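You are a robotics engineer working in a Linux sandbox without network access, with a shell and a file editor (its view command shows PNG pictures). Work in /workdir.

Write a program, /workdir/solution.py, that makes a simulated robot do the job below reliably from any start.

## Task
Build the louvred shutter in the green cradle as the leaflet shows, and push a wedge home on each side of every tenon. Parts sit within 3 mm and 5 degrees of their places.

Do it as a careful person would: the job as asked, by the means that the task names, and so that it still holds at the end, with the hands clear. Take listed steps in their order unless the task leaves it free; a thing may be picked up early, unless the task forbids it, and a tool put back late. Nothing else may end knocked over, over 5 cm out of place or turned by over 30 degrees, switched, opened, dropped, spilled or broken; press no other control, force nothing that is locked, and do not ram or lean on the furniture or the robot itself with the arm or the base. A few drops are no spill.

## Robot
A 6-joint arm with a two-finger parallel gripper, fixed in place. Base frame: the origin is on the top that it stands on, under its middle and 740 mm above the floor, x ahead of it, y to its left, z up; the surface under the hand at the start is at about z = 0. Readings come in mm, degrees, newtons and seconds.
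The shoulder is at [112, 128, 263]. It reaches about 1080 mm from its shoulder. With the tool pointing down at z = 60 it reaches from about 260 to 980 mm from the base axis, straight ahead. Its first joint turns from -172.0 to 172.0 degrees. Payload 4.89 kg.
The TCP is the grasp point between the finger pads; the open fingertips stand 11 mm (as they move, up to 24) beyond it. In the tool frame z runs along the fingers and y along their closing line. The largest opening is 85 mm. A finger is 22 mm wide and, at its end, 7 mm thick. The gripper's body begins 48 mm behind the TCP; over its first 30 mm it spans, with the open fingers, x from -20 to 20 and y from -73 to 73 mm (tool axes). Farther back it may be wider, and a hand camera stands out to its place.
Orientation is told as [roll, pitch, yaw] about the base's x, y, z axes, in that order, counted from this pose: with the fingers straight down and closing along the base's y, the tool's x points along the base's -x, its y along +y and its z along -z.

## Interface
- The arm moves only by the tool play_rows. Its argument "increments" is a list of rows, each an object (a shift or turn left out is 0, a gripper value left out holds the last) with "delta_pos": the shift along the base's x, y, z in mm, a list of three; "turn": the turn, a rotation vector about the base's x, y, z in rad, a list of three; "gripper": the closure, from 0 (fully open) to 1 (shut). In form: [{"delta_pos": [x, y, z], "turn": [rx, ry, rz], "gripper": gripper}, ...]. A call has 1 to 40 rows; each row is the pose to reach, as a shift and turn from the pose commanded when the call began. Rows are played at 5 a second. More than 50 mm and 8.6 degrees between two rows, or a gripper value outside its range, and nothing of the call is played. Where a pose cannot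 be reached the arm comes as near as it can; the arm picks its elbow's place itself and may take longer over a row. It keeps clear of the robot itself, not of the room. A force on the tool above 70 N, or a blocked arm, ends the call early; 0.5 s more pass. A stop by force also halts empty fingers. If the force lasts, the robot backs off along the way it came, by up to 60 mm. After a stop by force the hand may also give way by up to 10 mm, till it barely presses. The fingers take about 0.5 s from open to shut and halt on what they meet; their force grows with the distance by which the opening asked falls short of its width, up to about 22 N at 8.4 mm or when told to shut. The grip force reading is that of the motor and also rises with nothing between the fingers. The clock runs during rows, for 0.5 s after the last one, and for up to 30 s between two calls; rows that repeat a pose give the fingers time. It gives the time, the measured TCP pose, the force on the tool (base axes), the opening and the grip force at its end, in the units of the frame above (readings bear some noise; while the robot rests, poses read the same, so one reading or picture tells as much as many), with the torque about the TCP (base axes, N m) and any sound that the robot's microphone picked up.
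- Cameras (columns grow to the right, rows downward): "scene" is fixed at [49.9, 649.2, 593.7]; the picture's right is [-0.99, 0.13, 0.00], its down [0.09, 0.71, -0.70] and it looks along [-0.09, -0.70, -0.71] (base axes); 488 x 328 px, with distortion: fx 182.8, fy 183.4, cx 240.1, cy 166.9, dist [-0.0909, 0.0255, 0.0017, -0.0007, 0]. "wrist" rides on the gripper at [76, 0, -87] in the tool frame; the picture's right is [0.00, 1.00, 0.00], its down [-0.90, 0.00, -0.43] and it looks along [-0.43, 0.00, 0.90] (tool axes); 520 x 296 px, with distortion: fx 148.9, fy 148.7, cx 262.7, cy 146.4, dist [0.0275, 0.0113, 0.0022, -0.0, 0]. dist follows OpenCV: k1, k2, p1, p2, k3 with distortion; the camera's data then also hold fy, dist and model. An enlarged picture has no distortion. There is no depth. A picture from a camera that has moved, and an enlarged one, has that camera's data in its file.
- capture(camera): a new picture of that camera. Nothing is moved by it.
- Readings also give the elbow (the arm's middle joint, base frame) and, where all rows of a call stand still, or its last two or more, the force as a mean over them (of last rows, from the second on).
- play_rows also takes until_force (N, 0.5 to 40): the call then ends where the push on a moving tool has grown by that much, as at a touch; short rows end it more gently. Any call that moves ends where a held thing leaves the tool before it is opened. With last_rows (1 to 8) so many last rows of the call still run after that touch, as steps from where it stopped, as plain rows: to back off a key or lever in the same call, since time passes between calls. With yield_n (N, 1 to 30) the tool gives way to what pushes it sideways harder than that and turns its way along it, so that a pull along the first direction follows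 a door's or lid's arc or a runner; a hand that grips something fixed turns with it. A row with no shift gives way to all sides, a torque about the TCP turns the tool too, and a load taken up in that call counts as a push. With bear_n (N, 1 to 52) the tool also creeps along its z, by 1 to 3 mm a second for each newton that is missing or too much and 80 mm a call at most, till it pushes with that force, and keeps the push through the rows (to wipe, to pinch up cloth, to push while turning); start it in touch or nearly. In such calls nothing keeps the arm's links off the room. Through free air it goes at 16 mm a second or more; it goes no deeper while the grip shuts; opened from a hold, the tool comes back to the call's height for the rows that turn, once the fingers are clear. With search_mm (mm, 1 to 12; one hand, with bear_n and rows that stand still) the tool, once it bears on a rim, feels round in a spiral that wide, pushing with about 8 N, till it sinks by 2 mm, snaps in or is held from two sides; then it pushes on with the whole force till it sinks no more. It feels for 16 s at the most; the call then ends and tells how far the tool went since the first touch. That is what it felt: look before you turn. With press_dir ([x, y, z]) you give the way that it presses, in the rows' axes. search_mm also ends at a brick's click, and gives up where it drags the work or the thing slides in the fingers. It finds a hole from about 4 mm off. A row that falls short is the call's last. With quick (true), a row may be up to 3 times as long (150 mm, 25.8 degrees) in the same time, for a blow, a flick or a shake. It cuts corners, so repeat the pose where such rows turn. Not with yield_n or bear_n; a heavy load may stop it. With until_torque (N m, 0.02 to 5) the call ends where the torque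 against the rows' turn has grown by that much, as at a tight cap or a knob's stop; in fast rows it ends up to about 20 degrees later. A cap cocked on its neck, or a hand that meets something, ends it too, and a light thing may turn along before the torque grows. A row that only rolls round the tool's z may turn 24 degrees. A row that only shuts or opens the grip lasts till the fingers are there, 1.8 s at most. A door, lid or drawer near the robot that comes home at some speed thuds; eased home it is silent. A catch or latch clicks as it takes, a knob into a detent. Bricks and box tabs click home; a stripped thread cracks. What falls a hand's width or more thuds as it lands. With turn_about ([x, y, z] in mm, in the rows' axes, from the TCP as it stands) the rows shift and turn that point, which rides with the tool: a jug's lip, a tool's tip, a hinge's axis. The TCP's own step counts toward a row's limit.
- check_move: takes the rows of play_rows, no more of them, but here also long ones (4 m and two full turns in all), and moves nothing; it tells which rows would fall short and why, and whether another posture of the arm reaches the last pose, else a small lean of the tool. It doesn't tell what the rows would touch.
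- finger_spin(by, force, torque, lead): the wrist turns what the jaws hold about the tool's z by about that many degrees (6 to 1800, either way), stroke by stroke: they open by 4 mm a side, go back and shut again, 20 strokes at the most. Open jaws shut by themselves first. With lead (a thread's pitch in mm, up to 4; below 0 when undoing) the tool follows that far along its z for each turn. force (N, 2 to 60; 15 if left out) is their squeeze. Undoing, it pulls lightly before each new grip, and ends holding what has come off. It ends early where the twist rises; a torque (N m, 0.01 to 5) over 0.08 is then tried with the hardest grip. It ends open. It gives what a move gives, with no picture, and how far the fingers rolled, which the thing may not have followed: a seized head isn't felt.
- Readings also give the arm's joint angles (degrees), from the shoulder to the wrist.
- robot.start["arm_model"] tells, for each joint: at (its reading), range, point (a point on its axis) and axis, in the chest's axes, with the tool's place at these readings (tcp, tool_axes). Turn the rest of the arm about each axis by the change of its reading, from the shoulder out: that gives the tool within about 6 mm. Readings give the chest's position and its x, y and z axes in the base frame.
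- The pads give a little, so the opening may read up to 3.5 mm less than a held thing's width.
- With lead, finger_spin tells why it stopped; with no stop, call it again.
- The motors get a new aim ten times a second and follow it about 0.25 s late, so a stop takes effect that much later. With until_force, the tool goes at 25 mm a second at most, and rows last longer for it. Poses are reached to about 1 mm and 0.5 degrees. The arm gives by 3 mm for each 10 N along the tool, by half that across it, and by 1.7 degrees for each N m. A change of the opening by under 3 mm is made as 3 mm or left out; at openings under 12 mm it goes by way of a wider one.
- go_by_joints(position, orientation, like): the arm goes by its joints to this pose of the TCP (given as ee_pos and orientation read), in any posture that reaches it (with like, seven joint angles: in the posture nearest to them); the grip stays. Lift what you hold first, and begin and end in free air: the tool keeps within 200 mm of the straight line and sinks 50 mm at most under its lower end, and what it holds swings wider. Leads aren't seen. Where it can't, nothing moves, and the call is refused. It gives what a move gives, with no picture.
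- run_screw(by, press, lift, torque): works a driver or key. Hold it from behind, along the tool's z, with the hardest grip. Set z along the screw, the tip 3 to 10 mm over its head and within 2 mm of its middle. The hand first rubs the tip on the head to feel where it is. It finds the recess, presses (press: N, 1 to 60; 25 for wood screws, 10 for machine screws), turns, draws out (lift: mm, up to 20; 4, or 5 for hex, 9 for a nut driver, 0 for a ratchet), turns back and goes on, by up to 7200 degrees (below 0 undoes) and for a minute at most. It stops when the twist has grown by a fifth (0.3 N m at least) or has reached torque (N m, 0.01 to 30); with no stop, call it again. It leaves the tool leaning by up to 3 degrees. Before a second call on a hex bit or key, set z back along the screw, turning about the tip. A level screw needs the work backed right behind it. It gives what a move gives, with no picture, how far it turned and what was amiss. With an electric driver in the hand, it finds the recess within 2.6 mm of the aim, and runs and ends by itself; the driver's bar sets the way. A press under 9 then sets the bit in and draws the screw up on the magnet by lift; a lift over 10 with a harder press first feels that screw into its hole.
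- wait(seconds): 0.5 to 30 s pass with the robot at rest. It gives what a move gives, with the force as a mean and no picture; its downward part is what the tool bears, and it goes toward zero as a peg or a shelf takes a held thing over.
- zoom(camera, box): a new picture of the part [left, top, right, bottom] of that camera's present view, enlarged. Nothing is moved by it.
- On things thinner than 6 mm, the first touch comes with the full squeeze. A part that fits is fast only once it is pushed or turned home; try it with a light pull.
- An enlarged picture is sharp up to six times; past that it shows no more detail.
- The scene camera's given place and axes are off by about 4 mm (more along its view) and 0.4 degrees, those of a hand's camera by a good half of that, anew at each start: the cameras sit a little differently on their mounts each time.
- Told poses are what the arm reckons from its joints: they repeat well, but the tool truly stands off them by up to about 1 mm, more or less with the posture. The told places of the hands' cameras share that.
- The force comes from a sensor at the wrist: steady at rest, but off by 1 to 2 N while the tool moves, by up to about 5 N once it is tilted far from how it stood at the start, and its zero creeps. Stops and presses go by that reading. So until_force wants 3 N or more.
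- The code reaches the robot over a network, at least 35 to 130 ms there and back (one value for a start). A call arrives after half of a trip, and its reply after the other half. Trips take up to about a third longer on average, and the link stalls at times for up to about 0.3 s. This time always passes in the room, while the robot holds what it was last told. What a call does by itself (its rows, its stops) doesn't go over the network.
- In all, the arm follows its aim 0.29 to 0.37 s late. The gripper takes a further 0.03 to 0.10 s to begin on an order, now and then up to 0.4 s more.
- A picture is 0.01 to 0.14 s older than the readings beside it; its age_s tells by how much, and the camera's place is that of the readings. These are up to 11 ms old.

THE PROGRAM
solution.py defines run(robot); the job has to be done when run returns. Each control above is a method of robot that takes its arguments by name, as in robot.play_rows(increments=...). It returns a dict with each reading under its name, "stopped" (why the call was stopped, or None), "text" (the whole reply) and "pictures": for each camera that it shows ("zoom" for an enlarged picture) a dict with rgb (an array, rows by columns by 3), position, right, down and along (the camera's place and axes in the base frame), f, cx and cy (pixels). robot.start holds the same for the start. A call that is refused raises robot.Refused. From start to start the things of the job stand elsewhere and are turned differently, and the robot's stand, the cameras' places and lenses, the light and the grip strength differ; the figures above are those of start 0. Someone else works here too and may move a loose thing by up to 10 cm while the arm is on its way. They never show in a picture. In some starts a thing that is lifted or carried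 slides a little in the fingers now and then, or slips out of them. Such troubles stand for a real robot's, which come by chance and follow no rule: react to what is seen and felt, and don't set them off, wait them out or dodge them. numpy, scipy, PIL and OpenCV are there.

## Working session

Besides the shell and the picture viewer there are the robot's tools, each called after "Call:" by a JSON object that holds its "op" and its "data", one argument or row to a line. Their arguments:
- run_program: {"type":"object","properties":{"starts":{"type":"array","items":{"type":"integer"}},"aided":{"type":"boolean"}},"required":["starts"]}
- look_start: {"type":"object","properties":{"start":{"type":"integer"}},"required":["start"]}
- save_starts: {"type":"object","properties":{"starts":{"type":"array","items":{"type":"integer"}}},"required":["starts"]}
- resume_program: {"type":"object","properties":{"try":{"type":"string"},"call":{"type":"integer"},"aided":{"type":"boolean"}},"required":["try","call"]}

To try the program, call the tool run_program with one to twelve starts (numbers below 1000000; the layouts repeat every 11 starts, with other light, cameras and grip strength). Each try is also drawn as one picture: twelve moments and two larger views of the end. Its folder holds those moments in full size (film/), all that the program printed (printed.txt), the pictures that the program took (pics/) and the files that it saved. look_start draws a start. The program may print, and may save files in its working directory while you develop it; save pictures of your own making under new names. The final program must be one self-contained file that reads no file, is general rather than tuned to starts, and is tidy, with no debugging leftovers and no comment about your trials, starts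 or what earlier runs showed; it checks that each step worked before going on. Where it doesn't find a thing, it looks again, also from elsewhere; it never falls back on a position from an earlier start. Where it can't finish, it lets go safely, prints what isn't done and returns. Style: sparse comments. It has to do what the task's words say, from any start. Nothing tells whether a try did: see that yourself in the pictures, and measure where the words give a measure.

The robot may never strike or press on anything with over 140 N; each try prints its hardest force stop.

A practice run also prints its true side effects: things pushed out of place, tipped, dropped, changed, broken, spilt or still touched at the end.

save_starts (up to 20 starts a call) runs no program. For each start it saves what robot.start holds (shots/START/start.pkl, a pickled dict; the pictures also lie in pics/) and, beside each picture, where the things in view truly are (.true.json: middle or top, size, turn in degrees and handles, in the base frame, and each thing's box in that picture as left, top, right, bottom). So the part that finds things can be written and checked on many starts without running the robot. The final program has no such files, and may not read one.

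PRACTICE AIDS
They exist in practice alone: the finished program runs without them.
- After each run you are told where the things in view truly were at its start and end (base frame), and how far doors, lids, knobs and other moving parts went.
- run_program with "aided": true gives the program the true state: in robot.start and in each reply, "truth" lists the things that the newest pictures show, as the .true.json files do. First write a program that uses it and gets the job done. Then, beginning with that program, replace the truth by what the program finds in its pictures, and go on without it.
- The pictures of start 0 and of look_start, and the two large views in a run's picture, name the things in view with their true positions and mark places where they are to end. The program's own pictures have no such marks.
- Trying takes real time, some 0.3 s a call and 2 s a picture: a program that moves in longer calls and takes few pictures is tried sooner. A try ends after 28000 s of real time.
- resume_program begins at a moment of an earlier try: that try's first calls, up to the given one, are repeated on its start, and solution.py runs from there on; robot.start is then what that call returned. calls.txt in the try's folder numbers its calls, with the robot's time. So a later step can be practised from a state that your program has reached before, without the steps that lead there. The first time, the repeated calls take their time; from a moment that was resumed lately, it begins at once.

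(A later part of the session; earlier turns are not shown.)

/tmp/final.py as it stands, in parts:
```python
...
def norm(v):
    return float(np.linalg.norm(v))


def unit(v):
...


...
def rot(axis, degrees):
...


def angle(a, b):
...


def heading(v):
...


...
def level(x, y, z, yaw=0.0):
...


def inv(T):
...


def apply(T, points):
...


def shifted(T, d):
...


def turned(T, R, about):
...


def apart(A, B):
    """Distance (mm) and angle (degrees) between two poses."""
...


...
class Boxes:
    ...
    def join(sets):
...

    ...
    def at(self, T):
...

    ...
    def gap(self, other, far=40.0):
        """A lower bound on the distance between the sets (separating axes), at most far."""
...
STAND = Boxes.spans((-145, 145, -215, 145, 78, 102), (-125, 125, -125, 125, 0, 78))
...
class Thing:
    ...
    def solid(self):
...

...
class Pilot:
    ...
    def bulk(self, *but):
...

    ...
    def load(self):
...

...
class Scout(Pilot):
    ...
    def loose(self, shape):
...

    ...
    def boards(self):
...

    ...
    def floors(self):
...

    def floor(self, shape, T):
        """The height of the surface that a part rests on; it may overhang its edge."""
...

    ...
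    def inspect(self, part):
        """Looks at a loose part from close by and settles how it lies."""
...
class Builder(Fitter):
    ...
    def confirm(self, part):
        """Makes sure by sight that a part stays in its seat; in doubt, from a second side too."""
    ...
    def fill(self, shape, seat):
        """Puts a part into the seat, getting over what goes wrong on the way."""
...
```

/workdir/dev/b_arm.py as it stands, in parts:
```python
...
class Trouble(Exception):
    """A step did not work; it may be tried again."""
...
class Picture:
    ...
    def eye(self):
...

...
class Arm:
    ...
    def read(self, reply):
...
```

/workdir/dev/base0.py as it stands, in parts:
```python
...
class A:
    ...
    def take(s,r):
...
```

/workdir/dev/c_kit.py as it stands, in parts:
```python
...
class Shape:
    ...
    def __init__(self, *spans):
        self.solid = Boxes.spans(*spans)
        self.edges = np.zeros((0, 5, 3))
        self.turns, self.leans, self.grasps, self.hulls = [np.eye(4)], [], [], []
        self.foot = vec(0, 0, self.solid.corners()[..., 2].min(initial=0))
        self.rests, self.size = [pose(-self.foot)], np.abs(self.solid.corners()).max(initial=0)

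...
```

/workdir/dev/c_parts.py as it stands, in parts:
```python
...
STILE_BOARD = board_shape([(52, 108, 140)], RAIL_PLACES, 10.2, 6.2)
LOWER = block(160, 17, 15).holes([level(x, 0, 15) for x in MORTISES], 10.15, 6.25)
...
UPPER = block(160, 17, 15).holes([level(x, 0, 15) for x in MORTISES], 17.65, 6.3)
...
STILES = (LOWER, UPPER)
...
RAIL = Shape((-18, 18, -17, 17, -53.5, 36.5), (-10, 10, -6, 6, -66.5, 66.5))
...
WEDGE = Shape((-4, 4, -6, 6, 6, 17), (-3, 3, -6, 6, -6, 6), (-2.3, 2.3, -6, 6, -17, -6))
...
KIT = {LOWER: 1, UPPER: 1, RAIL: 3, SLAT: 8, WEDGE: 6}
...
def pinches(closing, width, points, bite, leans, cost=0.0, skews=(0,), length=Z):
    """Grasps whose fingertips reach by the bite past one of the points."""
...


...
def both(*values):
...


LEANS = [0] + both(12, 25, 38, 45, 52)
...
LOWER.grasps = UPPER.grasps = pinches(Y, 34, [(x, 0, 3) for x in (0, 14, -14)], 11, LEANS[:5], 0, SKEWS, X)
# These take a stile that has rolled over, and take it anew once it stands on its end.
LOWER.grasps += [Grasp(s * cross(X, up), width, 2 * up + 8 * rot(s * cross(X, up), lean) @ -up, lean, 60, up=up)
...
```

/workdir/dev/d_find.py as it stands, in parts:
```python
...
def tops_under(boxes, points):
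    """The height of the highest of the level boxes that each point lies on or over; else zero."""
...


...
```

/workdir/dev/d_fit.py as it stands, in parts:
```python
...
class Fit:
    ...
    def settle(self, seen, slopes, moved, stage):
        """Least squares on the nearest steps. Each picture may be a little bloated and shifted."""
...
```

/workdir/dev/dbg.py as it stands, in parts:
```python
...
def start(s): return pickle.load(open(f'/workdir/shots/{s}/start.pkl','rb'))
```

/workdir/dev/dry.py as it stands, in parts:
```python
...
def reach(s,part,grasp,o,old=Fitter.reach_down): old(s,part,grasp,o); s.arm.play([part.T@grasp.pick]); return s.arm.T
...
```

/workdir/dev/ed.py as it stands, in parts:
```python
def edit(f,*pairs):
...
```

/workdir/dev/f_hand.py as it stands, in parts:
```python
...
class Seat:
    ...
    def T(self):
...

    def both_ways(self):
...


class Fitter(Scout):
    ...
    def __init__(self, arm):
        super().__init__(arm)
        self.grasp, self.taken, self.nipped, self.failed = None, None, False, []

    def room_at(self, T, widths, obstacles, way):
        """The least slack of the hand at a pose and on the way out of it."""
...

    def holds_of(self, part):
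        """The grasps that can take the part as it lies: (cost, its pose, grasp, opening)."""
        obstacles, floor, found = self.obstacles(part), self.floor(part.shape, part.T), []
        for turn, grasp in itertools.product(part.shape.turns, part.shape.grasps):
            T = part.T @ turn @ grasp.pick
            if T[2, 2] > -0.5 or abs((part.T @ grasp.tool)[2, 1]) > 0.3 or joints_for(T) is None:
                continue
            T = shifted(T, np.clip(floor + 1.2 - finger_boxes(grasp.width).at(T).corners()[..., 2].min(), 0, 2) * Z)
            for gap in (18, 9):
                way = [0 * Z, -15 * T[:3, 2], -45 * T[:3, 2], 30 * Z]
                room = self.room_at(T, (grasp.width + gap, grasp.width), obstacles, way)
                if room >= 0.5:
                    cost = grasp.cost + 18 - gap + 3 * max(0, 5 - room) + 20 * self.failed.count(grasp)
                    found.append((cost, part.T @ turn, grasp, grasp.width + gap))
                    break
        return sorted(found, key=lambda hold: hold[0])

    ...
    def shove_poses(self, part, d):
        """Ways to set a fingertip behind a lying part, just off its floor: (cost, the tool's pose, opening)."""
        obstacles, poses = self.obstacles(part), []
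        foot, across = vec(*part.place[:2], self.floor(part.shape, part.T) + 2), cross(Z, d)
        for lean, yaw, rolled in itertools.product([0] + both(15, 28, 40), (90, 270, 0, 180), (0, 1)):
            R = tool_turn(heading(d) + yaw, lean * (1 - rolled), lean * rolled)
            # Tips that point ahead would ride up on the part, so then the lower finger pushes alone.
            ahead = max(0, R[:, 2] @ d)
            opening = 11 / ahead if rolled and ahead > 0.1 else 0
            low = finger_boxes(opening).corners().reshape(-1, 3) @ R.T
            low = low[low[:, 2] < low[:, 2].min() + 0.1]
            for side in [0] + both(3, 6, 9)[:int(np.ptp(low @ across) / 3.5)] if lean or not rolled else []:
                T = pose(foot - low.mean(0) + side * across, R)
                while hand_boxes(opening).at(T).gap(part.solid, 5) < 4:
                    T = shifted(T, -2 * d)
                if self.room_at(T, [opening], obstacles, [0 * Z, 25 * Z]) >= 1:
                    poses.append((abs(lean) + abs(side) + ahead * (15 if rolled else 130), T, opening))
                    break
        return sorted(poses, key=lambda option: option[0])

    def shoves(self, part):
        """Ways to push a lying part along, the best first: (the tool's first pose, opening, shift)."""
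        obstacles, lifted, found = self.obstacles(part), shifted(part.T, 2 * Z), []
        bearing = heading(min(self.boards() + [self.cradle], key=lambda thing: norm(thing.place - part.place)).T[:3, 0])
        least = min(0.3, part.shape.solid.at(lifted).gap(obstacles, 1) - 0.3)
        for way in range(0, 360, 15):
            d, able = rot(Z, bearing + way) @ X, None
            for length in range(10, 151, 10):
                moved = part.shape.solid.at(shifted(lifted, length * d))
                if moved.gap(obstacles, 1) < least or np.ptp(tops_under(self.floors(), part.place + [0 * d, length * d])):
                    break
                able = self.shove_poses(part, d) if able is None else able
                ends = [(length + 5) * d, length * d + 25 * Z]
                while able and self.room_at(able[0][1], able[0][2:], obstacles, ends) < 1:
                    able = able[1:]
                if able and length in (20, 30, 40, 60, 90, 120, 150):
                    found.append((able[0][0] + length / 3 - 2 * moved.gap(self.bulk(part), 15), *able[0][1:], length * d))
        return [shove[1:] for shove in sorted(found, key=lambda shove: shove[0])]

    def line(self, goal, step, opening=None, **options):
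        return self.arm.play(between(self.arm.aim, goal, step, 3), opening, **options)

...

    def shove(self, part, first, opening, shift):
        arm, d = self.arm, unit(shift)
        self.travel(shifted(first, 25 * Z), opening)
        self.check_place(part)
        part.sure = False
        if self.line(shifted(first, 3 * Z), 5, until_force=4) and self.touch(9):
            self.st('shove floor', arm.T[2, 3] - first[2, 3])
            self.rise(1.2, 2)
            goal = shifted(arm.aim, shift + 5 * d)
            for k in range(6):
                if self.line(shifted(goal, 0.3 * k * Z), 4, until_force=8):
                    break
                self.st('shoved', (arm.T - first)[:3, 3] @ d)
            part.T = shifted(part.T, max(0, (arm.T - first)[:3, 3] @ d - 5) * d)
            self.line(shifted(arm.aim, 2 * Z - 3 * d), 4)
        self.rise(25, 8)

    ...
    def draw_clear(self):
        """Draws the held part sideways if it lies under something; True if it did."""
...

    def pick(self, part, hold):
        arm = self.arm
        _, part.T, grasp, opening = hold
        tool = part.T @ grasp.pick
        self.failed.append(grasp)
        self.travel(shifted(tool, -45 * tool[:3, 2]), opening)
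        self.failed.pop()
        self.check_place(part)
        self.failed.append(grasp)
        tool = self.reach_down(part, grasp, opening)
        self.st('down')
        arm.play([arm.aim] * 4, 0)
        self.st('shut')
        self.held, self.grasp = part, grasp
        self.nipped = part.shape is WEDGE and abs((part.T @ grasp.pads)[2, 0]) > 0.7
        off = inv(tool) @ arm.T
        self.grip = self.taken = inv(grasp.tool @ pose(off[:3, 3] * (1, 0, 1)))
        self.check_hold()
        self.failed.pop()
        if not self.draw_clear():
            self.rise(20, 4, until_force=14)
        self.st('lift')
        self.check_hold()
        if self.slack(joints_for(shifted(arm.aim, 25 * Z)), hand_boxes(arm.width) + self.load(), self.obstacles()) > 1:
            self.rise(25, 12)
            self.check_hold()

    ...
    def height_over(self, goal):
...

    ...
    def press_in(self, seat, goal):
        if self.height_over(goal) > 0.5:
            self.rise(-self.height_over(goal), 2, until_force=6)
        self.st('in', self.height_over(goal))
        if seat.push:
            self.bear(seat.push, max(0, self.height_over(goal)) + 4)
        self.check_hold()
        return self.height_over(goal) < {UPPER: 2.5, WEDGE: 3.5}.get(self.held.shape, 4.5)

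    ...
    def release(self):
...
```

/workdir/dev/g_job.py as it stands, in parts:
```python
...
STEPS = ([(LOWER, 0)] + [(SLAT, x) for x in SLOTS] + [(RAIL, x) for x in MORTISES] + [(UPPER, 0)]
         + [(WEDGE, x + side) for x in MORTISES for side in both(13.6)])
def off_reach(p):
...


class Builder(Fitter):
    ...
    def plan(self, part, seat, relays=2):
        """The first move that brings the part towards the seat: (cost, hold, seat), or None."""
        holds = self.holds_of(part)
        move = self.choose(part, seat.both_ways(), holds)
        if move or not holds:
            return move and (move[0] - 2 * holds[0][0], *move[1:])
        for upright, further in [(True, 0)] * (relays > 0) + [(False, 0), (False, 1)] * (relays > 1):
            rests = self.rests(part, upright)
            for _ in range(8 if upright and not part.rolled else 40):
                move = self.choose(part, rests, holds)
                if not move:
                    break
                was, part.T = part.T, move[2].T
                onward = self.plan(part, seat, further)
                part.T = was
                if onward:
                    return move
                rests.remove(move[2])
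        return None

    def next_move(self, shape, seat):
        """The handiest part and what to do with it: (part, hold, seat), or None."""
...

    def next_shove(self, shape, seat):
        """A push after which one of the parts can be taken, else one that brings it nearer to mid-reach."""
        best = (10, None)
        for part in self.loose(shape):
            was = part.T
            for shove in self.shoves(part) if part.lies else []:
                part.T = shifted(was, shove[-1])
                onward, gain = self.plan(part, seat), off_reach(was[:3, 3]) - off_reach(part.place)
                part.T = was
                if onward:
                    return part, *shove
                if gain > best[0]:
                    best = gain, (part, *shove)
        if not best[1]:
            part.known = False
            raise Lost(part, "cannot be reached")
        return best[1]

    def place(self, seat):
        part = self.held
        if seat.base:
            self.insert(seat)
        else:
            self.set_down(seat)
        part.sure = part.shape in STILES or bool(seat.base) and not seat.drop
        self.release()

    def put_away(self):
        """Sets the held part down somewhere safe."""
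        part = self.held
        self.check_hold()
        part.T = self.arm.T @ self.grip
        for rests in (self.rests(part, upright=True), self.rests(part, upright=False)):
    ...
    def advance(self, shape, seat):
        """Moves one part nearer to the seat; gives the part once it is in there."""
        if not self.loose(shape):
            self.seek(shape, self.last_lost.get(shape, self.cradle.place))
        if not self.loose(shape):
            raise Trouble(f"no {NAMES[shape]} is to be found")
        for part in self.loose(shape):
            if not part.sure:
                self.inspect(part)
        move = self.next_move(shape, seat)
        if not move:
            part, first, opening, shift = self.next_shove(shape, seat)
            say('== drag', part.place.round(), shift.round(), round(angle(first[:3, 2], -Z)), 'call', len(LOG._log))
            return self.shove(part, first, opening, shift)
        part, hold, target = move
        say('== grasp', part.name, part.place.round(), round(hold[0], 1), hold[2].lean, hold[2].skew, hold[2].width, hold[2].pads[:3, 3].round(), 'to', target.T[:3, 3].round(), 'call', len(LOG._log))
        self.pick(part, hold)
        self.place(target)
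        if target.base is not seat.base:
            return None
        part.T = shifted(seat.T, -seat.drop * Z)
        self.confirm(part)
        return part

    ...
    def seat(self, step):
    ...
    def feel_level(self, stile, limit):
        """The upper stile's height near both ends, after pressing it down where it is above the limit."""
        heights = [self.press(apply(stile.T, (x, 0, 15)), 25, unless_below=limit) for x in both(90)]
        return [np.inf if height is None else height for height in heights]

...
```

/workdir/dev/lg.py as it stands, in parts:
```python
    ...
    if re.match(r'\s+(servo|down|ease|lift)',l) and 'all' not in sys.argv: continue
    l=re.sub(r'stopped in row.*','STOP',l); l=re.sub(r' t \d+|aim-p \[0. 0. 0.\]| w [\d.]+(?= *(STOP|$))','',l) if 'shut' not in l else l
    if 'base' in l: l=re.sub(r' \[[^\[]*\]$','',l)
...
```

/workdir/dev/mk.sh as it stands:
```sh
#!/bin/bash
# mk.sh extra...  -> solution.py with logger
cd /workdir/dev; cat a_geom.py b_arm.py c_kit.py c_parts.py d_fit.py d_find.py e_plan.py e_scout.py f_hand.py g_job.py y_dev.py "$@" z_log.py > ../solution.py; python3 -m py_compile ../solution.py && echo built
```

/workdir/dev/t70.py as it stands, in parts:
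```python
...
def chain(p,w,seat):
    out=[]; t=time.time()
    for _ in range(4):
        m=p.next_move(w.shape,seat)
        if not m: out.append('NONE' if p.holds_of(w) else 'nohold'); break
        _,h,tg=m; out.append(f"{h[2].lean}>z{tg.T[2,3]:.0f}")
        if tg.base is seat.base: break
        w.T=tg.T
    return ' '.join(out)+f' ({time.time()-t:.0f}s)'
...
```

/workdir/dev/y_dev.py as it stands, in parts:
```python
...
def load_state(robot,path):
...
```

```bash
cd /workdir; sed -n '23,38p;113,124p' runs/052_start136/notes.txt | cut -c1-135 | sed 's/stopped in row.*//; s/ t [0-9]* aim-p//'; grep -n "grasp lower" -A22 runs/047_start121/notes.txt | cut -c1-120| sed 's/stopped in row.*//; s/ t [0-9]* aim-p//' | tail -16; sed -n '52,68p' runs/052_start136/calls.txt | cut -c1-100; ls runs/052_start136/pics | sed -n '38,50p' | tr '\n' ' '; python3 - <<'EOF'
import pickle,numpy as np
L=pickle.load(open('/workdir/runs/052_start133/log.pkl','rb'))
for k,(n,kw,r) in enumerate(L):
    if isinstance(r,dict) and r.get('stopped') and not kw.get('until_force'): print(k,n,r['stopped'][:150],r['ee_pos'],len(kw.get('increments',[])))
EOF
```

```text
    down  [ 0.1 -0.1  0.2] F [-0.2  0.8  0.3] w 52.0  
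    shut  [-0.  -0.1  0.2] F [0.3 0.7 0.4] w 34.1  
    lift  [0.5 0.2 0. ] F [-0.2  0.7 -1.8] w 34.1  
  held [0.2 0.4 0. ][-0. 0.2 -0. ] 0.86 107 slid [0.3 0.4 0.8][-0. -0.4 0. ] 0.86
  base [ 0. -0.1 0. ][0. 0. 0.] 0.78 64
  held [0.2 0.3 0. ][-0.1 0.2 -0.1] 0.87 107 slid [0.3 0.3 0.7][-0.1 -0.4 -0.1] 0.87
  base [-0. 0.1 0. ][0. 0. 0.] 0.71 56
  servo [-0.15  0.68  0.15] 0.13 0.28
  servo [-0.01 -0.86 -0.25] -0.17 0.24
  servo [0.42 0.28 0.15] -0.17 0.19
  servo [-0.05  0.58 -0.45] -0.17 0.3
  servo [-0.85 -0.32  0.05] 0.03 0.25
    rim h=-5.3 [ 0.2 -0.3 -0.7] F [-0.9 -0.3  0.8] w 34.1  
    in h=7.7 [0. 0. 0.] F [-1.5 -1.4  0.6] w 34.1 
    bear [0.1 0. ] h=0.0 [-0.1  0.  -3.8] F [-3.7 -1.   7.6] w 34.1  
    bear [0.1 0. ] h=0.0 [-0.2  0.  -5.8] F [-5.  -0.1 12.9] w 34.1  
  base [0. 0.1 0. ][ 0. 0. -0.1] 0.81 61
  held [-0.4 0.3 0. ][-0.1 0.7 -0.1] 0.87 109 slid [-0.4 0.3 0.1][-0.1 0.6 -0.1] 0.87
  base [-0. 0. 0.][ 0. 0. -0.1] 0.81 54
  servo [-0.2  -0.27 -0.11] 0.03 0.59
  servo [-0.3  -0.37 -0.11] 0.13 0.6
  servo [-0.3  -0.47 -0.21] 0.03 0.59
  servo [-0.1  -0.07  0.09] -0.07 0.59
    rim h=-5.8 [ 0.   0.1 -0.2] F [-1.4 -0.4  1.1] w 34.1  
    in h=8.1 [0. 0. 0.] F [-1.   0.7  1.3] w 34.1 
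    bear [-0.1 -0.1] h=0.1 [ 0.1  0.1 -3.5] F [-1.4 -0.1  7.5] w 34.1  
    bear [-0.1 -0.1] h=0.1 [ 0.2  0.2 -5.5] F [-3.3 -1.2 12.3] w 34.1  
  held [-0.5 0.2 0. ][-0.1 -1.4 -0.1] 0.87 108 slid [-0.5 0.2 0.2][-0.1 -1.6 -0.1] 0.87
27-  held [-0.2 0.2 0. ][ 0. 0.3 -0.1] 0.86 107 slid [-0.1 0.2 0.3][ 0. 0.1 -0.1] 0.86
28-  base [0. 0.1 0. ][ 0. 0. -0.1] 0.78 59
29-  servo [ 0.54  0.58 -0.01] -0.14 0.27
30-  servo [-0.16 -0.22 -0.01] -0.14 0.27
31-    rim h=-2.7 [0. 0. 0.] F [-0.3  0.3 -1.4] w 34.0 
32-  held [-0.2 0.2 -0. ][-0. 0.5 -0.1] 0.85 108 slid [-0.1 0.2 0.3][-0. 0.3 -0. ] 0.85
33-  base [0. 0.3 0. ][ 0. 0. -0.2] 0.76 58
34-  servo [-0.08  0.36  0.09] 0.31 0.34
35-  servo [ 0.12  0.36 -0.01] -0.19 0.23
36-  servo [0.32 0.06 0.59] 0.11 0.17
37-    rim h=-2.4 [0. 0. 0.] F [ 0.7 -0.9  0.6] w 34.0 
38-  held [-0.2 0.2 0. ][-0. 0.7 -0. ] 0.86 108 slid [-0.1 0.2 0.4][-0. 0.4 0. ] 0.85
39-  base [-0. -0.1 0. ][ 0. 0. -0.1] 0.76 56
40-  servo [-0.28  0.11  0.19] -0.1 0.34
41-  servo [-0.28 -0.19  0.19] -0.0 0.33
42-    rim h=-3.6 [0. 0. 0.] F [ 0.1  0.3 -1.3] w 34.0 
52 108.1 s play_rows
53 108.9 s play_rows
54 109.0 s zoom
55 110.9 s play_rows
56 111.0 s zoom
57 112.4 s play_rows
58 113.7 s play_rows
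59 115.0 s play_rows
60 116.2 s play_rows
61 117.5 s play_rows
62 119.8 s play_rows
63 121.4 s play_rows
64 122.7 s play_rows
65 123.8 s play_rows
66 126.1 s play_rows
67 126.2 s zoom
68 127.6 s play_rows
029_zoom.png 030_zoom.json 030_zoom.png 031_zoom.json 031_zoom.png 033_zoom.json 033_zoom.png 034_zoom.json 034_zoom.png 036_zoom.json 036_zoom.png 037_zoom.json 037_zoom.png 282 play_rows stopped in row 2: it sank and bears again, or is held from two sides; the commanded pose is now the measured one [705.6, 211.3, 133.4] 2
```

```bash
cd /workdir; python3 - <<'EOF'
import pickle,numpy as np,re,collections
L=pickle.load(open('/workdir/runs/052_start133/log.pkl','rb'))
c=collections.Counter(re.sub(r'[\d.]+','#',r['stopped'])[:110] for n,kw,r in L if isinstance(r,dict) and r.get('stopped'))
print(c)
for k,(n,kw,r) in enumerate(L):
    if isinstance(r,dict) and r.get('stopped') and (520<k<580): print(k,kw.get('until_force'),r['stopped'][:75],r['ee_pos'],r['orientation'],r['contact_force'],len(kw.get('increments',[])))
EOF
sed -n '360,364p' runs/052_start133/notes.txt | cut -c1-200 | sed 's/\[.0\.[0-9]*+.*\.[0-9]*.\] \[/[/'; grep board runs/052_start133/notes.txt | cut -c1-200
```

```text
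Counter({'stopped in row #: the force on the tool changed by as much as was asked; the commanded pose now lies on the ro': 30, 'stopped in row #: it sank and bears again, or is held from two sides; the commanded pose is now the measured o': 1, 'stopped in row #: the force on the tool passed its limit at # N (the readings are from after the stop); the co': 1})
523 4 stopped in row 6: the force on the tool changed by as much as was asked; th [228.8, -165.9, 26.1] [0.1, 15.2, -60.4] [0.0, -0.1, 1.0] 6
535 4 stopped in row 6: the force on the tool changed by as much as was asked; th [288.4, -227.2, 23.7] [0.0, 0.1, -105.0] [0.6, -0.4, 0.9] 6
537 8 stopped in row 9: the force on the tool changed by as much as was asked; th [254.9, -217.5, 25.5] [0.0, 0.2, -105.0] [0.7, -0.3, 0.8] 9
551 4 stopped in row 6: the force on the tool changed by as much as was asked; th [234.0, -179.6, 24.2] [14.6, -0.2, 29.7] [0.2, -0.5, 1.3] 6
553 8 stopped in row 7: the force on the tool changed by as much as was asked; th [245.2, -199.0, 25.9] [14.6, -0.3, 29.7] [0.1, -0.1, 0.7] 7
554 8 stopped in row 1: the force on the tool changed by as much as was asked; th [245.7, -199.6, 26.5] [14.7, -0.3, 29.6] [-0.7, 0.4, 0.3] 1
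555 8 stopped in row 1: the force on the tool changed by as much as was asked; th [246.8, -201.9, 27.3] [14.6, -0.3, 29.7] [0.4, -0.5, 2.1] 1
556 8 stopped in row 1: the force on the tool passed its limit at 75 N (the readi [246.7, -202.1, 26.8] [14.6, -0.3, 29.6] [0.5, 0.3, 1.2] 1
568 4 stopped in row 6: the force on the tool changed by as much as was asked; th [278.4, -225.7, 24.0] [-0.1, 0.3, -120.2] [0.7, 0.0, 0.6] 6
after [1.2 1.6 0.9][ 1.5 -1.6 -0.1] 0.84 34
-- state 519 done 18
== drag [ 241. -182.    4.] [ 20. -35.   0.] 15 call 520
pre wedge [0. 0. 0.][0. 0. 0.] 0.0 0
    shove floor h=-2.6 t 942 aim-p [0. 0. 0.] F [ 0.  -0.1  1. ] w 0.0 stopped in row 6: the force on the tool  
board 0.88 [np.float64(0.79), np.float64(0.46), np.float64(0.39), np.float64(0.35)] [ 370.9 -109.6 -0. ][ -0. -0. -135.2]
board 0.72 [np.float64(0.3), np.float64(0.64)] [834. 351.7 -0. ][ -0. -0. -140.]
```

```bash
cd /workdir/dev; python3 - <<'EOF'
from ed import edit
edit('c_kit.py',("        self.turns, self.leans, self.grasps, self.hulls = [np.eye(4)], [], [], []\n",
 "        self.turns, self.leans, self.grasps, self.handles, self.hulls = [np.eye(4)], [], [], [], []\n"))
edit('c_parts.py',("# These take a stile that has rolled over,",
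"""# Held by these, a stile cannot be carried, but it can be drawn out of a narrow place.
LOWER.handles = UPPER.handles = pinches(Y, 34, [(x, 0, 3) for x in both(50, 85, 120, 148)], 11, LEANS[:5])
# These take a stile that has rolled over,"""))
edit('f_hand.py',
("        self.grasp, self.taken, self.nipped, self.failed = None, None, False, []\n",
 "        self.grasp, self.taken, self.nipped = None, None, False\n        self.failed, self.shoved = [], []\n"),
('''    def holds_of(self, part):
        """The grasps that can take the part as it lies:''','''    def holds_of(self, part, grasps):
        """Those of the grasps that can take the part as it lies:'''),
("itertools.product(part.shape.turns, part.shape.grasps)","itertools.product(part.shape.turns, grasps)"),
('''(cost, the tool's pose, opening)."""
        obstacles, poses = self.obstacles(part), []
''','''(cost, the tool's pose, opening, None)."""
        if part.shape in STILES and np.abs(d @ part.T[:3, :3]).max() < 0.99:
            return []
        obstacles, poses = self.obstacles(part), []
'''),
("(15 if rolled else 130), T, opening))","(15 if rolled else 130), T, opening, None))"),
("""        return sorted(poses, key=lambda option: option[0])

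    def shoves""","""        return poses

    def shoves"""),
(('''        """Ways to push a lying part along, the best first''','''    def line(self, goal'''),
'''        """Ways to push or draw a lying part along, the best first: (the tool's first pose, opening, hold, shift)."""
        obstacles, lifted, found = self.obstacles(part), shifted(part.T, 2 * Z), []
        nearest = min(self.boards() + [self.cradle], key=lambda thing: norm(thing.place - part.place))
        bearing = heading((part if part.shape in STILES else nearest).T[:3, 0])
        least = min(0.3, part.shape.solid.at(lifted).gap(obstacles, 1) - 0.3)
        draws = [(hold[0] - 30, hold[1] @ hold[2].pick, hold[3], hold) for hold in self.holds_of(part, part.shape.handles)]
        for way in range(0, 360, 15):
            d, able = rot(Z, bearing + way) @ X, None
            if any(norm(place - part.place) < 6 and d @ vain > 0.98 for place, vain in self.shoved):
                continue
            for length in range(10, 151, 10):
                moved = part.shape.solid.at(shifted(lifted, length * d))
                if moved.gap(obstacles, 1) < least or np.ptp(tops_under(self.floors(), part.place + [0 * d, length * d])):
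                    break
                if able is None:
                    able = sorted(draws + self.shove_poses(part, d), key=lambda option: option[0])
                ends = [(length + 5) * d, length * d + 25 * Z]
                while able and self.room_at(able[0][1], able[0][2:3], obstacles, ends) < 1:
                    able = able[1:]
                if able and length in (20, 30, 40, 60, 90, 120, 150):
                    found.append((able[0][0] + length / 3 - 2 * moved.gap(self.bulk(part), 15), *able[0][1:], length * d))
        return [shove[1:] for shove in sorted(found, key=lambda shove: shove[0])]

'''),
('''    def shove(self, part, first, opening, shift):
        arm, d = self.arm, unit(shift)
''','''    def shove(self, part, first, opening, hold, shift):
        arm, d = self.arm, unit(shift)
        self.shoved.append((part.place, d))
        if hold:
            self.take(part, hold)
            self.line(shifted(arm.aim, shift + 1.5 * Z), 2.5, until_force=10)
            self.st('drawn')
            part.T, part.sure = arm.T @ self.grip, False
            return self.release()
'''),
("shifted(goal, 0.3 * k * Z), 4, until_force=8)","shifted(goal, 0.3 * k * Z), 1.5 if k else 3, until_force=8)"),
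('''    def pick(self, part, hold):
        arm = self.arm
''','''    def take(self, part, hold):
        arm = self.arm
'''),
('''        self.failed.pop()
        if not self.draw_clear():
''','''        self.failed.pop()

    def pick(self, part, hold):
        arm = self.arm
        self.take(part, hold)
        if not self.draw_clear():
'''),
("{UPPER: 2.5, WEDGE: 3.5}","{LOWER: 8.6, UPPER: 2.5, WEDGE: 3.5}"))
edit('g_job.py',
("holds = self.holds_of(part)\n","holds = self.holds_of(part, part.shape.grasps)\n"),
('''    def next_shove(self, shape, seat):
        """A push after which one of the parts can be taken, else one that brings it nearer to mid-reach."""
''','''    def promise(self, part):
        return 100 * bool(self.holds_of(part, part.shape.handles)) - off_reach(part.place)

    def next_shove(self, shape, seat):
        """A shove after which one of the parts can be taken, else one that leaves it handier."""
'''),
("            was = part.T\n            for shove","            was, before = part.T, self.promise(part)\n            for shove"),
("off_reach(was[:3, 3]) - off_reach(part.place)","self.promise(part) - before"),
('''        part.sure = part.shape in STILES or bool(seat.base) and not seat.drop
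        self.release()
''','''        part.sure = part.shape in STILES or bool(seat.base) and not seat.drop
        jammed = seat.base is self.cradle and self.height_over(seat.T) > 3
        self.release()
        # A stile that has tipped in the fingers jams like a drawer, till it is pressed at its high end.
        if jammed and max(self.feel_level(part, 0.3)) > 2.5:
            part.sure = False
            raise Trouble(f"the {part.name} stays jammed")
'''),
('''            part, first, opening, shift = self.next_shove(shape, seat)
''','''            part, first, opening, hold, shift = self.next_shove(shape, seat)
'''),
("round(angle(first[:3, 2], -Z)), 'call'","round(angle(first[:3, 2], -Z)), hold and hold[2].pads[:3, 3].round(), 'call'"),
("return self.shove(part, first, opening, shift)","return self.shove(part, first, opening, hold, shift)"),
("The upper stile's height near both ends","A stile's height near both ends"))
EOF
grep -n "def shoves" -A26 f_hand.py | tail -8; cat ed.py; sed -i 's/p.holds_of(w)/p.holds_of(w,w.shape.grasps)/' t70.py; grep -n "holds_of" dry.py fake.py t50.py
cat > t71.py <<'EOF'
from t50 import *
import time,re
from multiprocessing import Pool
np.set_printoptions(precision=0,suppress=True,linewidth=200)
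def chain(p,w,seat):
    out=[]; t=time.time(); p.shoved=[]
    for _ in range(5):
        m=p.next_move(w.shape,seat)
        if not m:
            try: _,first,op,hold,shift=p.next_shove(w.shape,seat)
            except Lost: out.append('LOST'); break
            out.append(f"{'draw%d'%hold[2].pads[0,3] if hold else 'push'}{(shift@w.T[:3,:3])[:2]}"); w.T=shifted(w.T,shift); continue
        _,h,tg=m; out.append(f"{h[2].lean}>z{tg.T[2,3]:.0f}")
        if tg.base is seat.base: break
        w.T=tg.T
    return ' '.join(out)+f' ({time.time()-t:.0f}s)'
def st(run,n):
    return next(q for q in map(offline,sorted(glob.glob(f'/workdir/runs/{run}/state_*.pkl'),key=lambda f:int(f.split('_')[-1][:-4]))) if len(q.done)==n)
def one(a):
    run,n=a; p=st(run,n); out=[]; rng=np.random.default_rng(int(run[-3:])); w=p.loose(STEPS[n][0])[0]; T0=w.T; k=tot=0
    while k<3 and tot<40:
        r=rng.uniform(40,100); T=shifted(turned(T0,rot(Z,rng.normal()*6),T0[:3,3]),r*rot(Z,rng.uniform(0,360))@X)
        if w.shape.solid.at(shifted(T,3*Z)).gap(p.bulk(w)+STAND,2)<=1 or p.floor(w.shape,T)!=p.floor(w.shape,T0): continue
        w.T=T; tot+=1
        if p.plan(w,p.seat(n),0): continue
        k+=1; out.append(chain(p,w,p.seat(n)))
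    return f'{run[-3:]} {n} hard {k}/{tot} '+' | '.join(out)
if __name__=='__main__':
  for o in Pool(2).imap(one,[(f'052_start{s}',0) for s in range(133,144)],1): print(o,flush=True)
EOF
OMP_NUM_THREADS=1 timeout 560 python3 t71.py 2>&1 | tail -30 | cut -c1-260
```

```text
125-                    able = able[1:]
126-                if able and length in (20, 30, 40, 60, 90, 120, 150):
127-                    found.append((able[0][0] + length / 3 - 2 * moved.gap(self.bulk(part), 15), *able[0][1:], length * d))
128-        return [shove[1:] for shove in sorted(found, key=lambda shove: shove[0])]
129-
130-    def line(self, goal, step, opening=None, **options):
131-        return self.arm.play(between(self.arm.aim, goal, step, 3), opening, **options)
132-
def edit(f,*pairs):
    s=open(f).read()
    for a,b in pairs:
        if isinstance(a,tuple):
            i=s.index(a[0]); j=s.index(a[1],i); s=s[:i]+b+s[j:]
        else:
            assert s.count(a)==1,(f,a,s.count(a)); s=s.replace(a,b)
    open(f,'w').write(s)
133 0 hard 3/12 draw148[19.  5.] 0>z29 (15s) | draw120[19.  5.] 0>z29 (12s) | draw148[19. -5.] 0>z29 (11s)
134 0 hard 0/40 
135 0 hard 3/8 draw120[ 17. -10.] 0>z29 (12s) | draw148[ 14. -14.] 0>z29 (12s) | draw148[17. 10.] 0>z29 (13s)
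136 0 hard 3/8 LOST (11s) | draw-148[-17. -10.] 0>z29 (11s) | draw-147[-17.  10.] 0>z29 (12s)
137 0 hard 1/40 push[-20.  -0.] 0>z15 -12>z29 (15s)
138 0 hard 3/31 draw-149[14. 14.] 0>z29 (13s) | draw148[ 17. -10.] 0>z29 (20s) | draw147[20. -0.] 0>z29 (13s)
139 0 hard 3/21 LOST (11s) | draw148[14. 14.] 0>z29 (12s) | draw148[14. 14.] 0>z29 (12s)
140 0 hard 3/10 0>z15 12>z29 (3s) | push[150.   0.] 12>z29 (17s) | push[90.  0.] 0>z15 12>z29 (15s)
141 0 hard 3/25 draw149[ 0. 20.] 0>z29 (19s) | draw-148[-17.  10.] 0>z29 (12s) | draw-148[ 0. 20.] 0>z29 (17s)
142 0 hard 3/8 draw-85[  5. -19.] 0>z29 (19s) | draw120[14. 14.] 0>z29 (18s) | draw148[19.  5.] 0>z29 (16s)
143 0 hard 3/24 draw-148[ 14. -14.] 0>z29 (17s) | draw-50[-19.  -5.] 12>z29 (13s) | draw-148[19. -5.] 0>z29 (9s)
```

```bash
cd /workdir/dev; cat > t72.py <<'EOF'
from t71 import *
import sys
def two(run):
    n=0; p=st(run,n); rng=np.random.default_rng(int(run[-3:])); w=p.loose(LOWER)[0]; T0=w.T; U=p.loose(UPPER)[0]
    while True:
        r=rng.uniform(40,100); T=shifted(turned(T0,rot(Z,rng.normal()*6),T0[:3,3]),r*rot(Z,rng.uniform(0,360))@X)
        if w.shape.solid.at(shifted(T,3*Z)).gap(p.bulk(w)+STAND,2)<=1 or p.floor(w.shape,T)!=p.floor(w.shape,T0): continue
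        w.T=T
        if not p.plan(w,p.seat(n),0): break
    B=p.loose(STILE_BOARD)[0]
    print(run,w.place,heading(w.length),'in board',apply(inv(B.T),w.place),heading(w.length)-heading(B.T[:3,0]),'upper',apply(inv(B.T),U.place),'gap',w.solid.gap(U.solid),[w.solid.gap(t.solid) for t in p.loose(RAIL)],'handles',len(p.holds_of(w,LOWER.handles)))
    for s in p.shoves(w)[:12]: print('  ',s[2] and s[2][2].pads[:3,3],s[3]@w.T[:3,:3],end='')
    print()
two('052_start136'); two('052_start139')
EOF
OMP_NUM_THREADS=1 timeout 560 python3 t72.py 2>&1 | tail -30 | cut -c1-460
```

```text
052_start136 [917. 365.  22.] -51.80368002659836 in board [-45.  58.  22.] 88.03893804907014 upper [-86.   0.  23.] gap 2.1774337383818967 [40.0, 40.0, 39.67265016896823] handles 0
   None [20. -0. -0.]   None [30. -0. -0.]   None [40. -0. -0.]   None [60. -0. -0.]   None [90. -0. -0.]
052_start139 [890. 357.  22.] 131.64850635425844 in board [-40.  58.  22.] 274.4221165427479 upper [-86.   0.  23.] gap 4.532528949946695 [40.0, 40.0, 10.342242357047457] handles 0
   None [-20.  -0.   0.]   None [-30.  -0.   0.]   None [-40.  -0.   0.]   None [-60.  -0.   0.]   None [-90.  -0.   0.]
```

```bash
cd /workdir/dev; python3 - <<'EOF'
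from ed import edit
edit('g_job.py',
(('''    def next_shove(self, shape, seat):''','''        if not best[1]:
            part.known'''),
'''    def next_shove(self, shape, seat):
        """A shove, of a part or its neighbour, after which the part can be taken; else one that leaves it handier."""
        best = (10, None)
        for part in self.loose(shape):
            lying = [t for kind in KIT for t in self.loose(kind) if t.lies and t.solid.gap(part.solid) < 30]
            for mover in sorted(lying, key=lambda t: t is not part):
                if not mover.sure:
                    self.inspect(mover)
                was, before = mover.T, self.promise(part)
                for shove in self.shoves(mover):
                    mover.T = shifted(was, shove[-1])
                    onward, gain = self.plan(part, seat), self.promise(part) - before
                    mover.T = was
                    if onward:
                        return mover, *shove
                    if gain > best[0]:
                        best = gain, (mover, *shove)
'''))
s=open('t71.py').read()
s=s.replace("try: _,first","try: mv,first").replace("""f"{'draw%d'""","""f"{mv.name[0]}{'draw%d'""").replace("w.T=shifted(w.T,shift); continue","mv.T=shifted(mv.T,shift); continue")
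s=s.replace("out=[]; t=time.time(); p.shoved=[]","out=[]; t=time.time(); p.shoved=[]; p.inspect=lambda x:None; keep=[(x,x.T) for x in p.things]")
s=s.replace("    return ' '.join(out)+","    for x,T in keep: x.T=T\n    return ' '.join(out)+")
s=s.replace("k<3 and tot<40","k<5 and tot<50").replace("range(133,144)","(133,136,139,142,140,135)")
open('t71.py','w').write(s)
EOF
OMP_NUM_THREADS=1 timeout 575 python3 t71.py 2>&1 | tail -30 | cut -c1-330
```

```text
133 0 hard 5/20 ldraw148[19.  5.] 0>z29 (12s) | ldraw120[19.  5.] 0>z29 (14s) | ldraw148[19. -5.] 0>z29 (13s) | ldraw120[10. 17.] 12>z29 (12s) | ldraw148[17. 10.] 0>z29 (13s)
136 0 hard 5/10 upush[90.  3.] ldraw-148[-14. -14.] 0>z29 (38s) | ldraw-148[-17. -10.] 0>z29 (12s) | ldraw-147[-17.  10.] 0>z29 (13s) | ldraw-148[-20.   0.] 0>z29 (12s) | ldraw-147[-19.   5.] 0>z29 (13s)
139 0 hard 5/26 upush[120.  -9.] 0>z29 (30s) | ldraw148[14. 14.] 0>z29 (11s) | ldraw148[14. 14.] 0>z29 (11s) | upush[120.  -2.] 0>z29 (25s) | ldraw148[19.  5.] 0>z29 (14s)
142 0 hard 5/22 ldraw-85[  5. -19.] 0>z29 (12s) | ldraw120[14. 14.] 0>z29 (13s) | ldraw148[19.  5.] 0>z29 (13s) | udraw-85[  0. -20.] 0>z29 (22s) | ldraw-149[-14.  14.] 0>z29 (12s)
140 0 hard 5/19 0>z15 12>z29 (4s) | lpush[150.   0.] 12>z29 (43s) | lpush[90.  0.] 0>z15 12>z29 (14s) | ldraw50[17. 10.] 0>z15 12>z29 (15s) | ldraw85[19.  5.] 12>z29 (14s)
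135 0 hard 5/11 ldraw120[ 17. -10.] 0>z29 (12s) | ldraw148[ 14. -14.] 0>z29 (13s) | ldraw148[17. 10.] 0>z29 (35s) | ldraw148[19.  5.] 0>z29 (11s) | ldraw-120[-17. -10.] 0>z29 (17s)
```

```bash
cd /workdir/dev; python3 - <<'EOF'
from ed import edit
edit('g_job.py',
("            return self.shove(part, first, opening, hold, shift)\n","            self.shove(part, first, opening, hold, shift)\n            self.inspect(part)\n            return None\n"))
EOF
python3 strip.py /tmp/final.py; ./mk.sh
```

```text
attributes never read: set()
2086 lines; long: []
built
```

Call:
{"op": "run_program", "data": {
  "starts": [140,136]
}}

```text
start 140: the program ran to its end; ended at 1354 s after 772 calls; force stops 0; side effects: none; picture: runs/053_start140/film.png
truly, at the start (base frame, mm): lower stile middle [39.0, 346.0, 23.0], turned 44.0 degrees; upper stile middle [31.0, 480.0, 23.0], turned 46.0 degrees; tenoned rail middle [24.0, 203.0, 76.0], turned -46.0 degrees; tenoned rail middle [103.0, 280.0, 76.0], turned -46.0 degrees; tenoned rail middle [253.0, 462.0, 17.0], turned 95.0 degrees; oak slat middle [400.0, -159.0, 64.0], turned -45.0 degrees; oak slat middle [448.0, -207.0, 64.0], turned -45.0 degrees; oak slat middle [456.0, -102.0, 64.0], turned -45.0 degrees; oak slat middle [504.0, -151.0, 64.0], turned -45.0 degrees; oak slat middle [513.0, -46.0, 64.0], turned -45.0 degrees; oak slat middle [561.0, -94.0, 64.0], turned -45.0 degrees; oak slat middle [569.0, 11.0, 64.0], turned -45.0 degrees; oak slat middle [617.0, -37.0, 64.0], turned -45.0 degrees; small walnut wedge middle [225.0, -274.0, 17.0], turned -7.0 degrees; small walnut wedge middle [654.0, -173.0, 25.0], turned 46.0 degrees; small walnut wedge middle [567.0, 93.0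, 3.0], turned 156.0 degrees
truly, at the end (base frame, mm): lower stile middle [312.0, 113.0, 29.0], turned -45.0 degrees; upper stile middle [312.0, 113.0, 149.0], turned -45.0 degrees; tenoned rail middle [312.0, 113.0, 98.0], turned 135.0 degrees; tenoned rail middle [214.0, 211.0, 98.0], turned 135.0 degrees; tenoned rail middle [410.0, 16.0, 98.0], turned 135.0 degrees; oak slat middle [335.0, 90.0, 86.0], turned 0.0 degrees; oak slat middle [288.0, 136.0, 86.0], turned 0.0 degrees; oak slat middle [352.0, 73.0, 86.0], turned 0.0 degrees; oak slat middle [271.0, 153.0, 86.0], turned 0.0 degrees; oak slat middle [386.0, 39.0, 86.0], turned 0.0 degrees; oak slat middle [369.0, 56.0, 86.0], turned 0.0 degrees; oak slat middle [254.0, 170.0, 86.0], turned 0.0 degrees; oak slat middle [237.0, 187.0, 86.0], turned 0.0 degrees; small walnut wedge middle [302.0, 122.0, 163.0], turned 135.0 degrees; small walnut wedge middle [224.0, 200.0, 163.0], turned 135.0 degrees; small walnut wedge middle [322.0, 102.0, 163.0], turned 135.0 degrees
The shutter is built and wedged.

start 136: the program ran to its end; ended at 1135 s after 651 calls; force stops 0; side effects: none; picture: runs/053_start136/film.png
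truly, at the start (base frame, mm): lower stile middle [854.0, 389.0, 23.0], turned -50.0 degrees; upper stile middle [910.0, 437.0, 23.0], turned -50.0 degrees; tenoned rail middle [712.0, 414.0, 76.0], turned -140.0 degrees; tenoned rail middle [783.0, 330.0, 76.0], turned -140.0 degrees; tenoned rail middle [987.0, 164.0, 17.0], turned 55.0 degrees; oak slat middle [336.0, 25.0, 64.0], turned -135.0 degrees; oak slat middle [288.0, -23.0, 64.0], turned -135.0 degrees; oak slat middle [392.0, -32.0, 64.0], turned -135.0 degrees; oak slat middle [344.0, -80.0, 64.0], turned -135.0 degrees; oak slat middle [449.0, -88.0, 64.0], turned -135.0 degrees; oak slat middle [401.0, -136.0, 64.0], turned -135.0 degrees; oak slat middle [506.0, -145.0, 64.0], turned -135.0 degrees; oak slat middle [457.0, -193.0, 64.0], turned -135.0 degrees; small walnut wedge middle [235.0, -121.0, 25.0], turned -175.0 degrees; small walnut wedge middle [235.0, 140.0, 17.0], turned -44.0 degrees; small walnut wedge middle [467.0, -258.0, 17.0], turned 124.0 degrees
truly, at the end (base frame, mm): lower stile middle [609.0, 113.0, 29.0], turned -135.0 degrees; upper stile middle [609.0, 113.0, 149.0], turned -135.0 degrees; tenoned rail middle [609.0, 113.0, 98.0], turned -135.0 degrees; tenoned rail middle [707.0, 211.0, 98.0], turned -135.0 degrees; tenoned rail middle [512.0, 16.0, 98.0], turned 45.0 degrees; oak slat middle [535.0, 39.0, 86.0], turned 90.0 degrees; oak slat middle [683.0, 188.0, 86.0], turned -90.0 degrees; oak slat middle [552.0, 56.0, 86.0], turned -90.0 degrees; oak slat middle [666.0, 170.0, 86.0], turned -90.0 degrees; oak slat middle [569.0, 73.0, 86.0], turned -90.0 degrees; oak slat middle [649.0, 153.0, 86.0], turned -90.0 degrees; oak slat middle [585.0, 90.0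, 86.0], turned -90.0 degrees; oak slat middle [632.0, 137.0, 86.0], turned -90.0 degrees; small walnut wedge middle [696.0, 201.0, 163.0], turned -135.0 degrees; small walnut wedge middle [716.0, 221.0, 163.0], turned 45.0 degrees; small walnut wedge middle [522.0, 26.0, 163.0], turned -135.0 degrees
The shutter is built and wedged.
```

```bash
cd /workdir; python3 dev/sm.py '053*' | cut -c1-620; grep -n "drag\|drawn\|inspect lower\|grasp lower\|pre lower" runs/053_start140/notes.txt | sed 's/\[.0\.[0-9]*+.*\.[0-9]*.\] \[/[/; s/stopped in row.*/STOP/' | cut -c1-150; grep -n "grasp lower" -A28 runs/053_start136/notes.txt | grep -v servo | cut -c1-120| sed 's/stopped in row.*/STOP/; s/ t [0-9]* aim-p//' | tail -22
```

```text
053_start136 cal0.80 l. s. s. s. s. s. s. s. s. r. r. r(-102,w36,z17@328) r(-35s0.0,w20,z98@347). u(12s6,w34,z149@379)... w(-25,w11.6,z170@456). w. w. w. w. w. R-0.3 R-0.4 R-0.3 R-0.6 R-0.3 R-0.7
053_start140 cal0.80 l. s. s. s. s. s. s. s. s. r. r. r(-90,w36,z17@312) r(-38,w36,z66@331) r. u. w. w. w. w.. w(-72s0.0,w11.6,z3@528) w(45s0.0,w11.6,z170@550) <way was cut short 560> <wedge is not in fingers 560> w(-38s0.0,w11.6,z170@582). w(0s0.0,w34,z3@605) w(52s0.0,w11.6,z28@626).. w.... R-0.8 R-1.2 R-0.4 R-0.5 R-0.4 R-0.4
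20:inspect lower stile 0.95 [ 39.1 345.4 22.7][ 0.6 -0.6 -135.8] tilt 0.6
21:== grasp lower stile [ 39. 345.  23.] 7.6 12 0 34 [1. 0. 0.] to [311. 113.  29.] call 42
22:pre lower stile [ 0.4 -0.2 0. ][-0. -0.2 -0.1] 0.87 121
26-  held [0.2 0.2 0. ][-0. 0.4 -0. ] 0.86 107 slid [0.3 0.2 0.8][-0. -0.3 -0. ] 0.86
27-  base [ 0. -0.1 0. ][0. 0. 0.] 0.79 63
28-  held [0.2 0.1 0. ][-0. 0.3 -0.1] 0.87 106 slid [0.2 0.1 0.8][-0. -0.3 -0.1] 0.87
29-  base [-0. 0.1 0. ][0. 0. 0.] 0.73 56
32-    rim h=-5.2 [ 0.2  0.1 -0.8] F [-0.6  0.1 -0.6] w 34.1  
33-    in h=6.7 [0. 0. 0.] F [ 0.1  0.7 -1.1] w 34.1 STOP
34-    bear [0.2 0.3] h=3.1 [-0.2 -0.3 -1.3] F [0.5 1.1 0.9] w 34.1  
35-    bear [-0.1  0.2] h=7.1 [-0.  -0.4 -1. ] F [0.9 1.  0.7] w 34.1  
36-    bear [ 0.4 -0.1] h=7.1 [-0.5 -0.2 -4.7] F [-2.6  0.4 11.3] w 34.1  
37-    bear [ 0.4 -0.2] h=7.2 [-1.  -0.1 -6.6] F [-5.1  0.3 16.2] w 34.1  
38-    ease  [-0.9 -0.2 -0. ] F [ 0.3  0.4 -1.3] w 34.1  
39-after [0.3 0.4 0. ][-0. 0. -0.1] 0.88 128
40-stile [ 0.1 0.3 29. ][ 0. 0. -0.1] 0.87
41--- state 71 done 1
42-== grasp slat [288. -24.  63.] 12.5 25 0 32 [ 0. -0. 43.] to [683. 187.  86.] call 72
43-pre slat [0.1 0.4 0.1][ 0. -0.2 -0.1] 0.73 123
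44-    down  [-0.7 -0.7 -0.8] F [-0.7  1.4  0.4] w 50.4  
45-    shut  [-0.6 -0.7 -0.7] F [-1.2  1.3  0.4] w 32.0  
46-    lift  [-0.3 -0.6 -0.4] F [-0.3  1.3  0.1] w 32.0  
47-  held [-0.4 0.3 -0. ][-0.6 -0.2 -0. ] 0.75 167 slid [-0.6 0.3 0.9][-0.6 -0.3 -0. ] 0.77
48-  base [-0.1 0.2 0. ][0. 0. 0.] 0.77 133
49-  held [-0.3 0.2 -0. ][-0.5 -0.2 0. ] 0.79 167 slid [-0.6 0.2 1.4][-0.5 -0.4 0. ] 0.79
```

```bash
cd /workdir/dev; ls ../runs/052_start136/state_* | head -3; cat > e25.py <<'EOF'
def run(robot):
    if robot.start['ee_pos'][0]<500:
        p=load_state(robot,'/workdir/runs/052_start140/state_37.pkl'); a=p.arm; a.aim=a.T.copy(); a.opening=a.width
        w=p.loose(LOWER)[0]; w.T=level(20,405,23,46); w.sure=False
        part=p.fill(LOWER,p.seat(0)); print(p.settle(part))
    else:
        import glob
        p=load_state(robot,sorted(glob.glob('/workdir/runs/052_start136/state_*'),key=lambda f:int(f.split('_')[-1][:-4]))[0]); a=p.arm; a.aim=a.T.copy(); a.opening=0
        w=p.loose(LOWER)[0]; seat=min(p.seat(0).both_ways(),key=lambda s:apart(s.T@LOWER.grasps[0].tool,a.T)[1])
        p.held,p.grasp=w,LOWER.grasps[0]; p.grip=p.taken=inv(p.grasp.tool)
        p.insert=lambda s:setattr(w,'T',s.T)
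        print(p.height_over(seat.T),apart(seat.T@p.grasp.tool,a.T))
        p.place(seat); p.confirm(w); print(p.settle(w))
EOF
./mk.sh e25.py
```

```text
../runs/052_start136/state_192.pkl
../runs/052_start136/state_216.pkl
../runs/052_start136/state_240.pkl
built
```

Call:
{"op": "resume_program", "data": {
  "try": "052_start140",
  "call": 57
}}

```text
start 140: the program ran to its end; ended at 215 s after 52 calls; force stops 0; side effects: none; picture: runs/054_start140/film.png
truly, at the start (base frame, mm): lower stile middle [39.0, 346.0, 23.0], turned 44.0 degrees; upper stile middle [31.0, 480.0, 23.0], turned 46.0 degrees; tenoned rail middle [24.0, 203.0, 76.0], turned -46.0 degrees; tenoned rail middle [103.0, 280.0, 76.0], turned -46.0 degrees; tenoned rail middle [253.0, 462.0, 17.0], turned 95.0 degrees; oak slat middle [400.0, -159.0, 64.0], turned -45.0 degrees; oak slat middle [448.0, -207.0, 64.0], turned -45.0 degrees; oak slat middle [456.0, -102.0, 64.0], turned -45.0 degrees; oak slat middle [504.0, -151.0, 64.0], turned -45.0 degrees; oak slat middle [513.0, -46.0, 64.0], turned -45.0 degrees; oak slat middle [561.0, -94.0, 64.0], turned -45.0 degrees; oak slat middle [569.0, 11.0, 64.0], turned -45.0 degrees; oak slat middle [617.0, -37.0, 64.0], turned -45.0 degrees; small walnut wedge middle [225.0, -274.0, 17.0], turned -7.0 degrees; small walnut wedge middle [654.0, -173.0, 25.0], turned 46.0 degrees; small walnut wedge middle [567.0, 93.0, 3.0], turned 156.0 degrees
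truly, at the end (base frame, mm): lower stile middle [311.0, 113.0, 29.0], turned -45.0 degrees; upper stile middle [31.0, 480.0, 23.0], turned 46.0 degrees; tenoned rail middle [24.0, 203.0, 76.0], turned -46.0 degrees; tenoned rail middle [103.0, 280.0, 76.0], turned -46.0 degrees; tenoned rail middle [253.0, 462.0, 17.0], turned 95.0 degrees; oak slat middle [400.0, -159.0, 64.0], turned -45.0 degrees; oak slat middle [448.0, -207.0, 64.0], turned -45.0 degrees; oak slat middle [456.0, -102.0, 64.0], turned -45.0 degrees; oak slat middle [504.0, -151.0, 64.0], turned -45.0 degrees; oak slat middle [513.0, -46.0, 64.0], turned -45.0 degrees; oak slat middle [561.0, -94.0, 64.0], turned -45.0 degrees; oak slat middle [569.0, 11.0, 64.0], turned -45.0 degrees; oak slat middle [617.0, -37.0, 64.0], turned -45.0 degrees; small walnut wedge middle [225.0, -274.0, 17.0], turned -7.0 degrees; small walnut wedge middle [669.0, -130.0, 25.0], turned 149.0 degrees; small walnut wedge middle [738.0, -125.0, 3.0], turned 109.0 degrees
True
```

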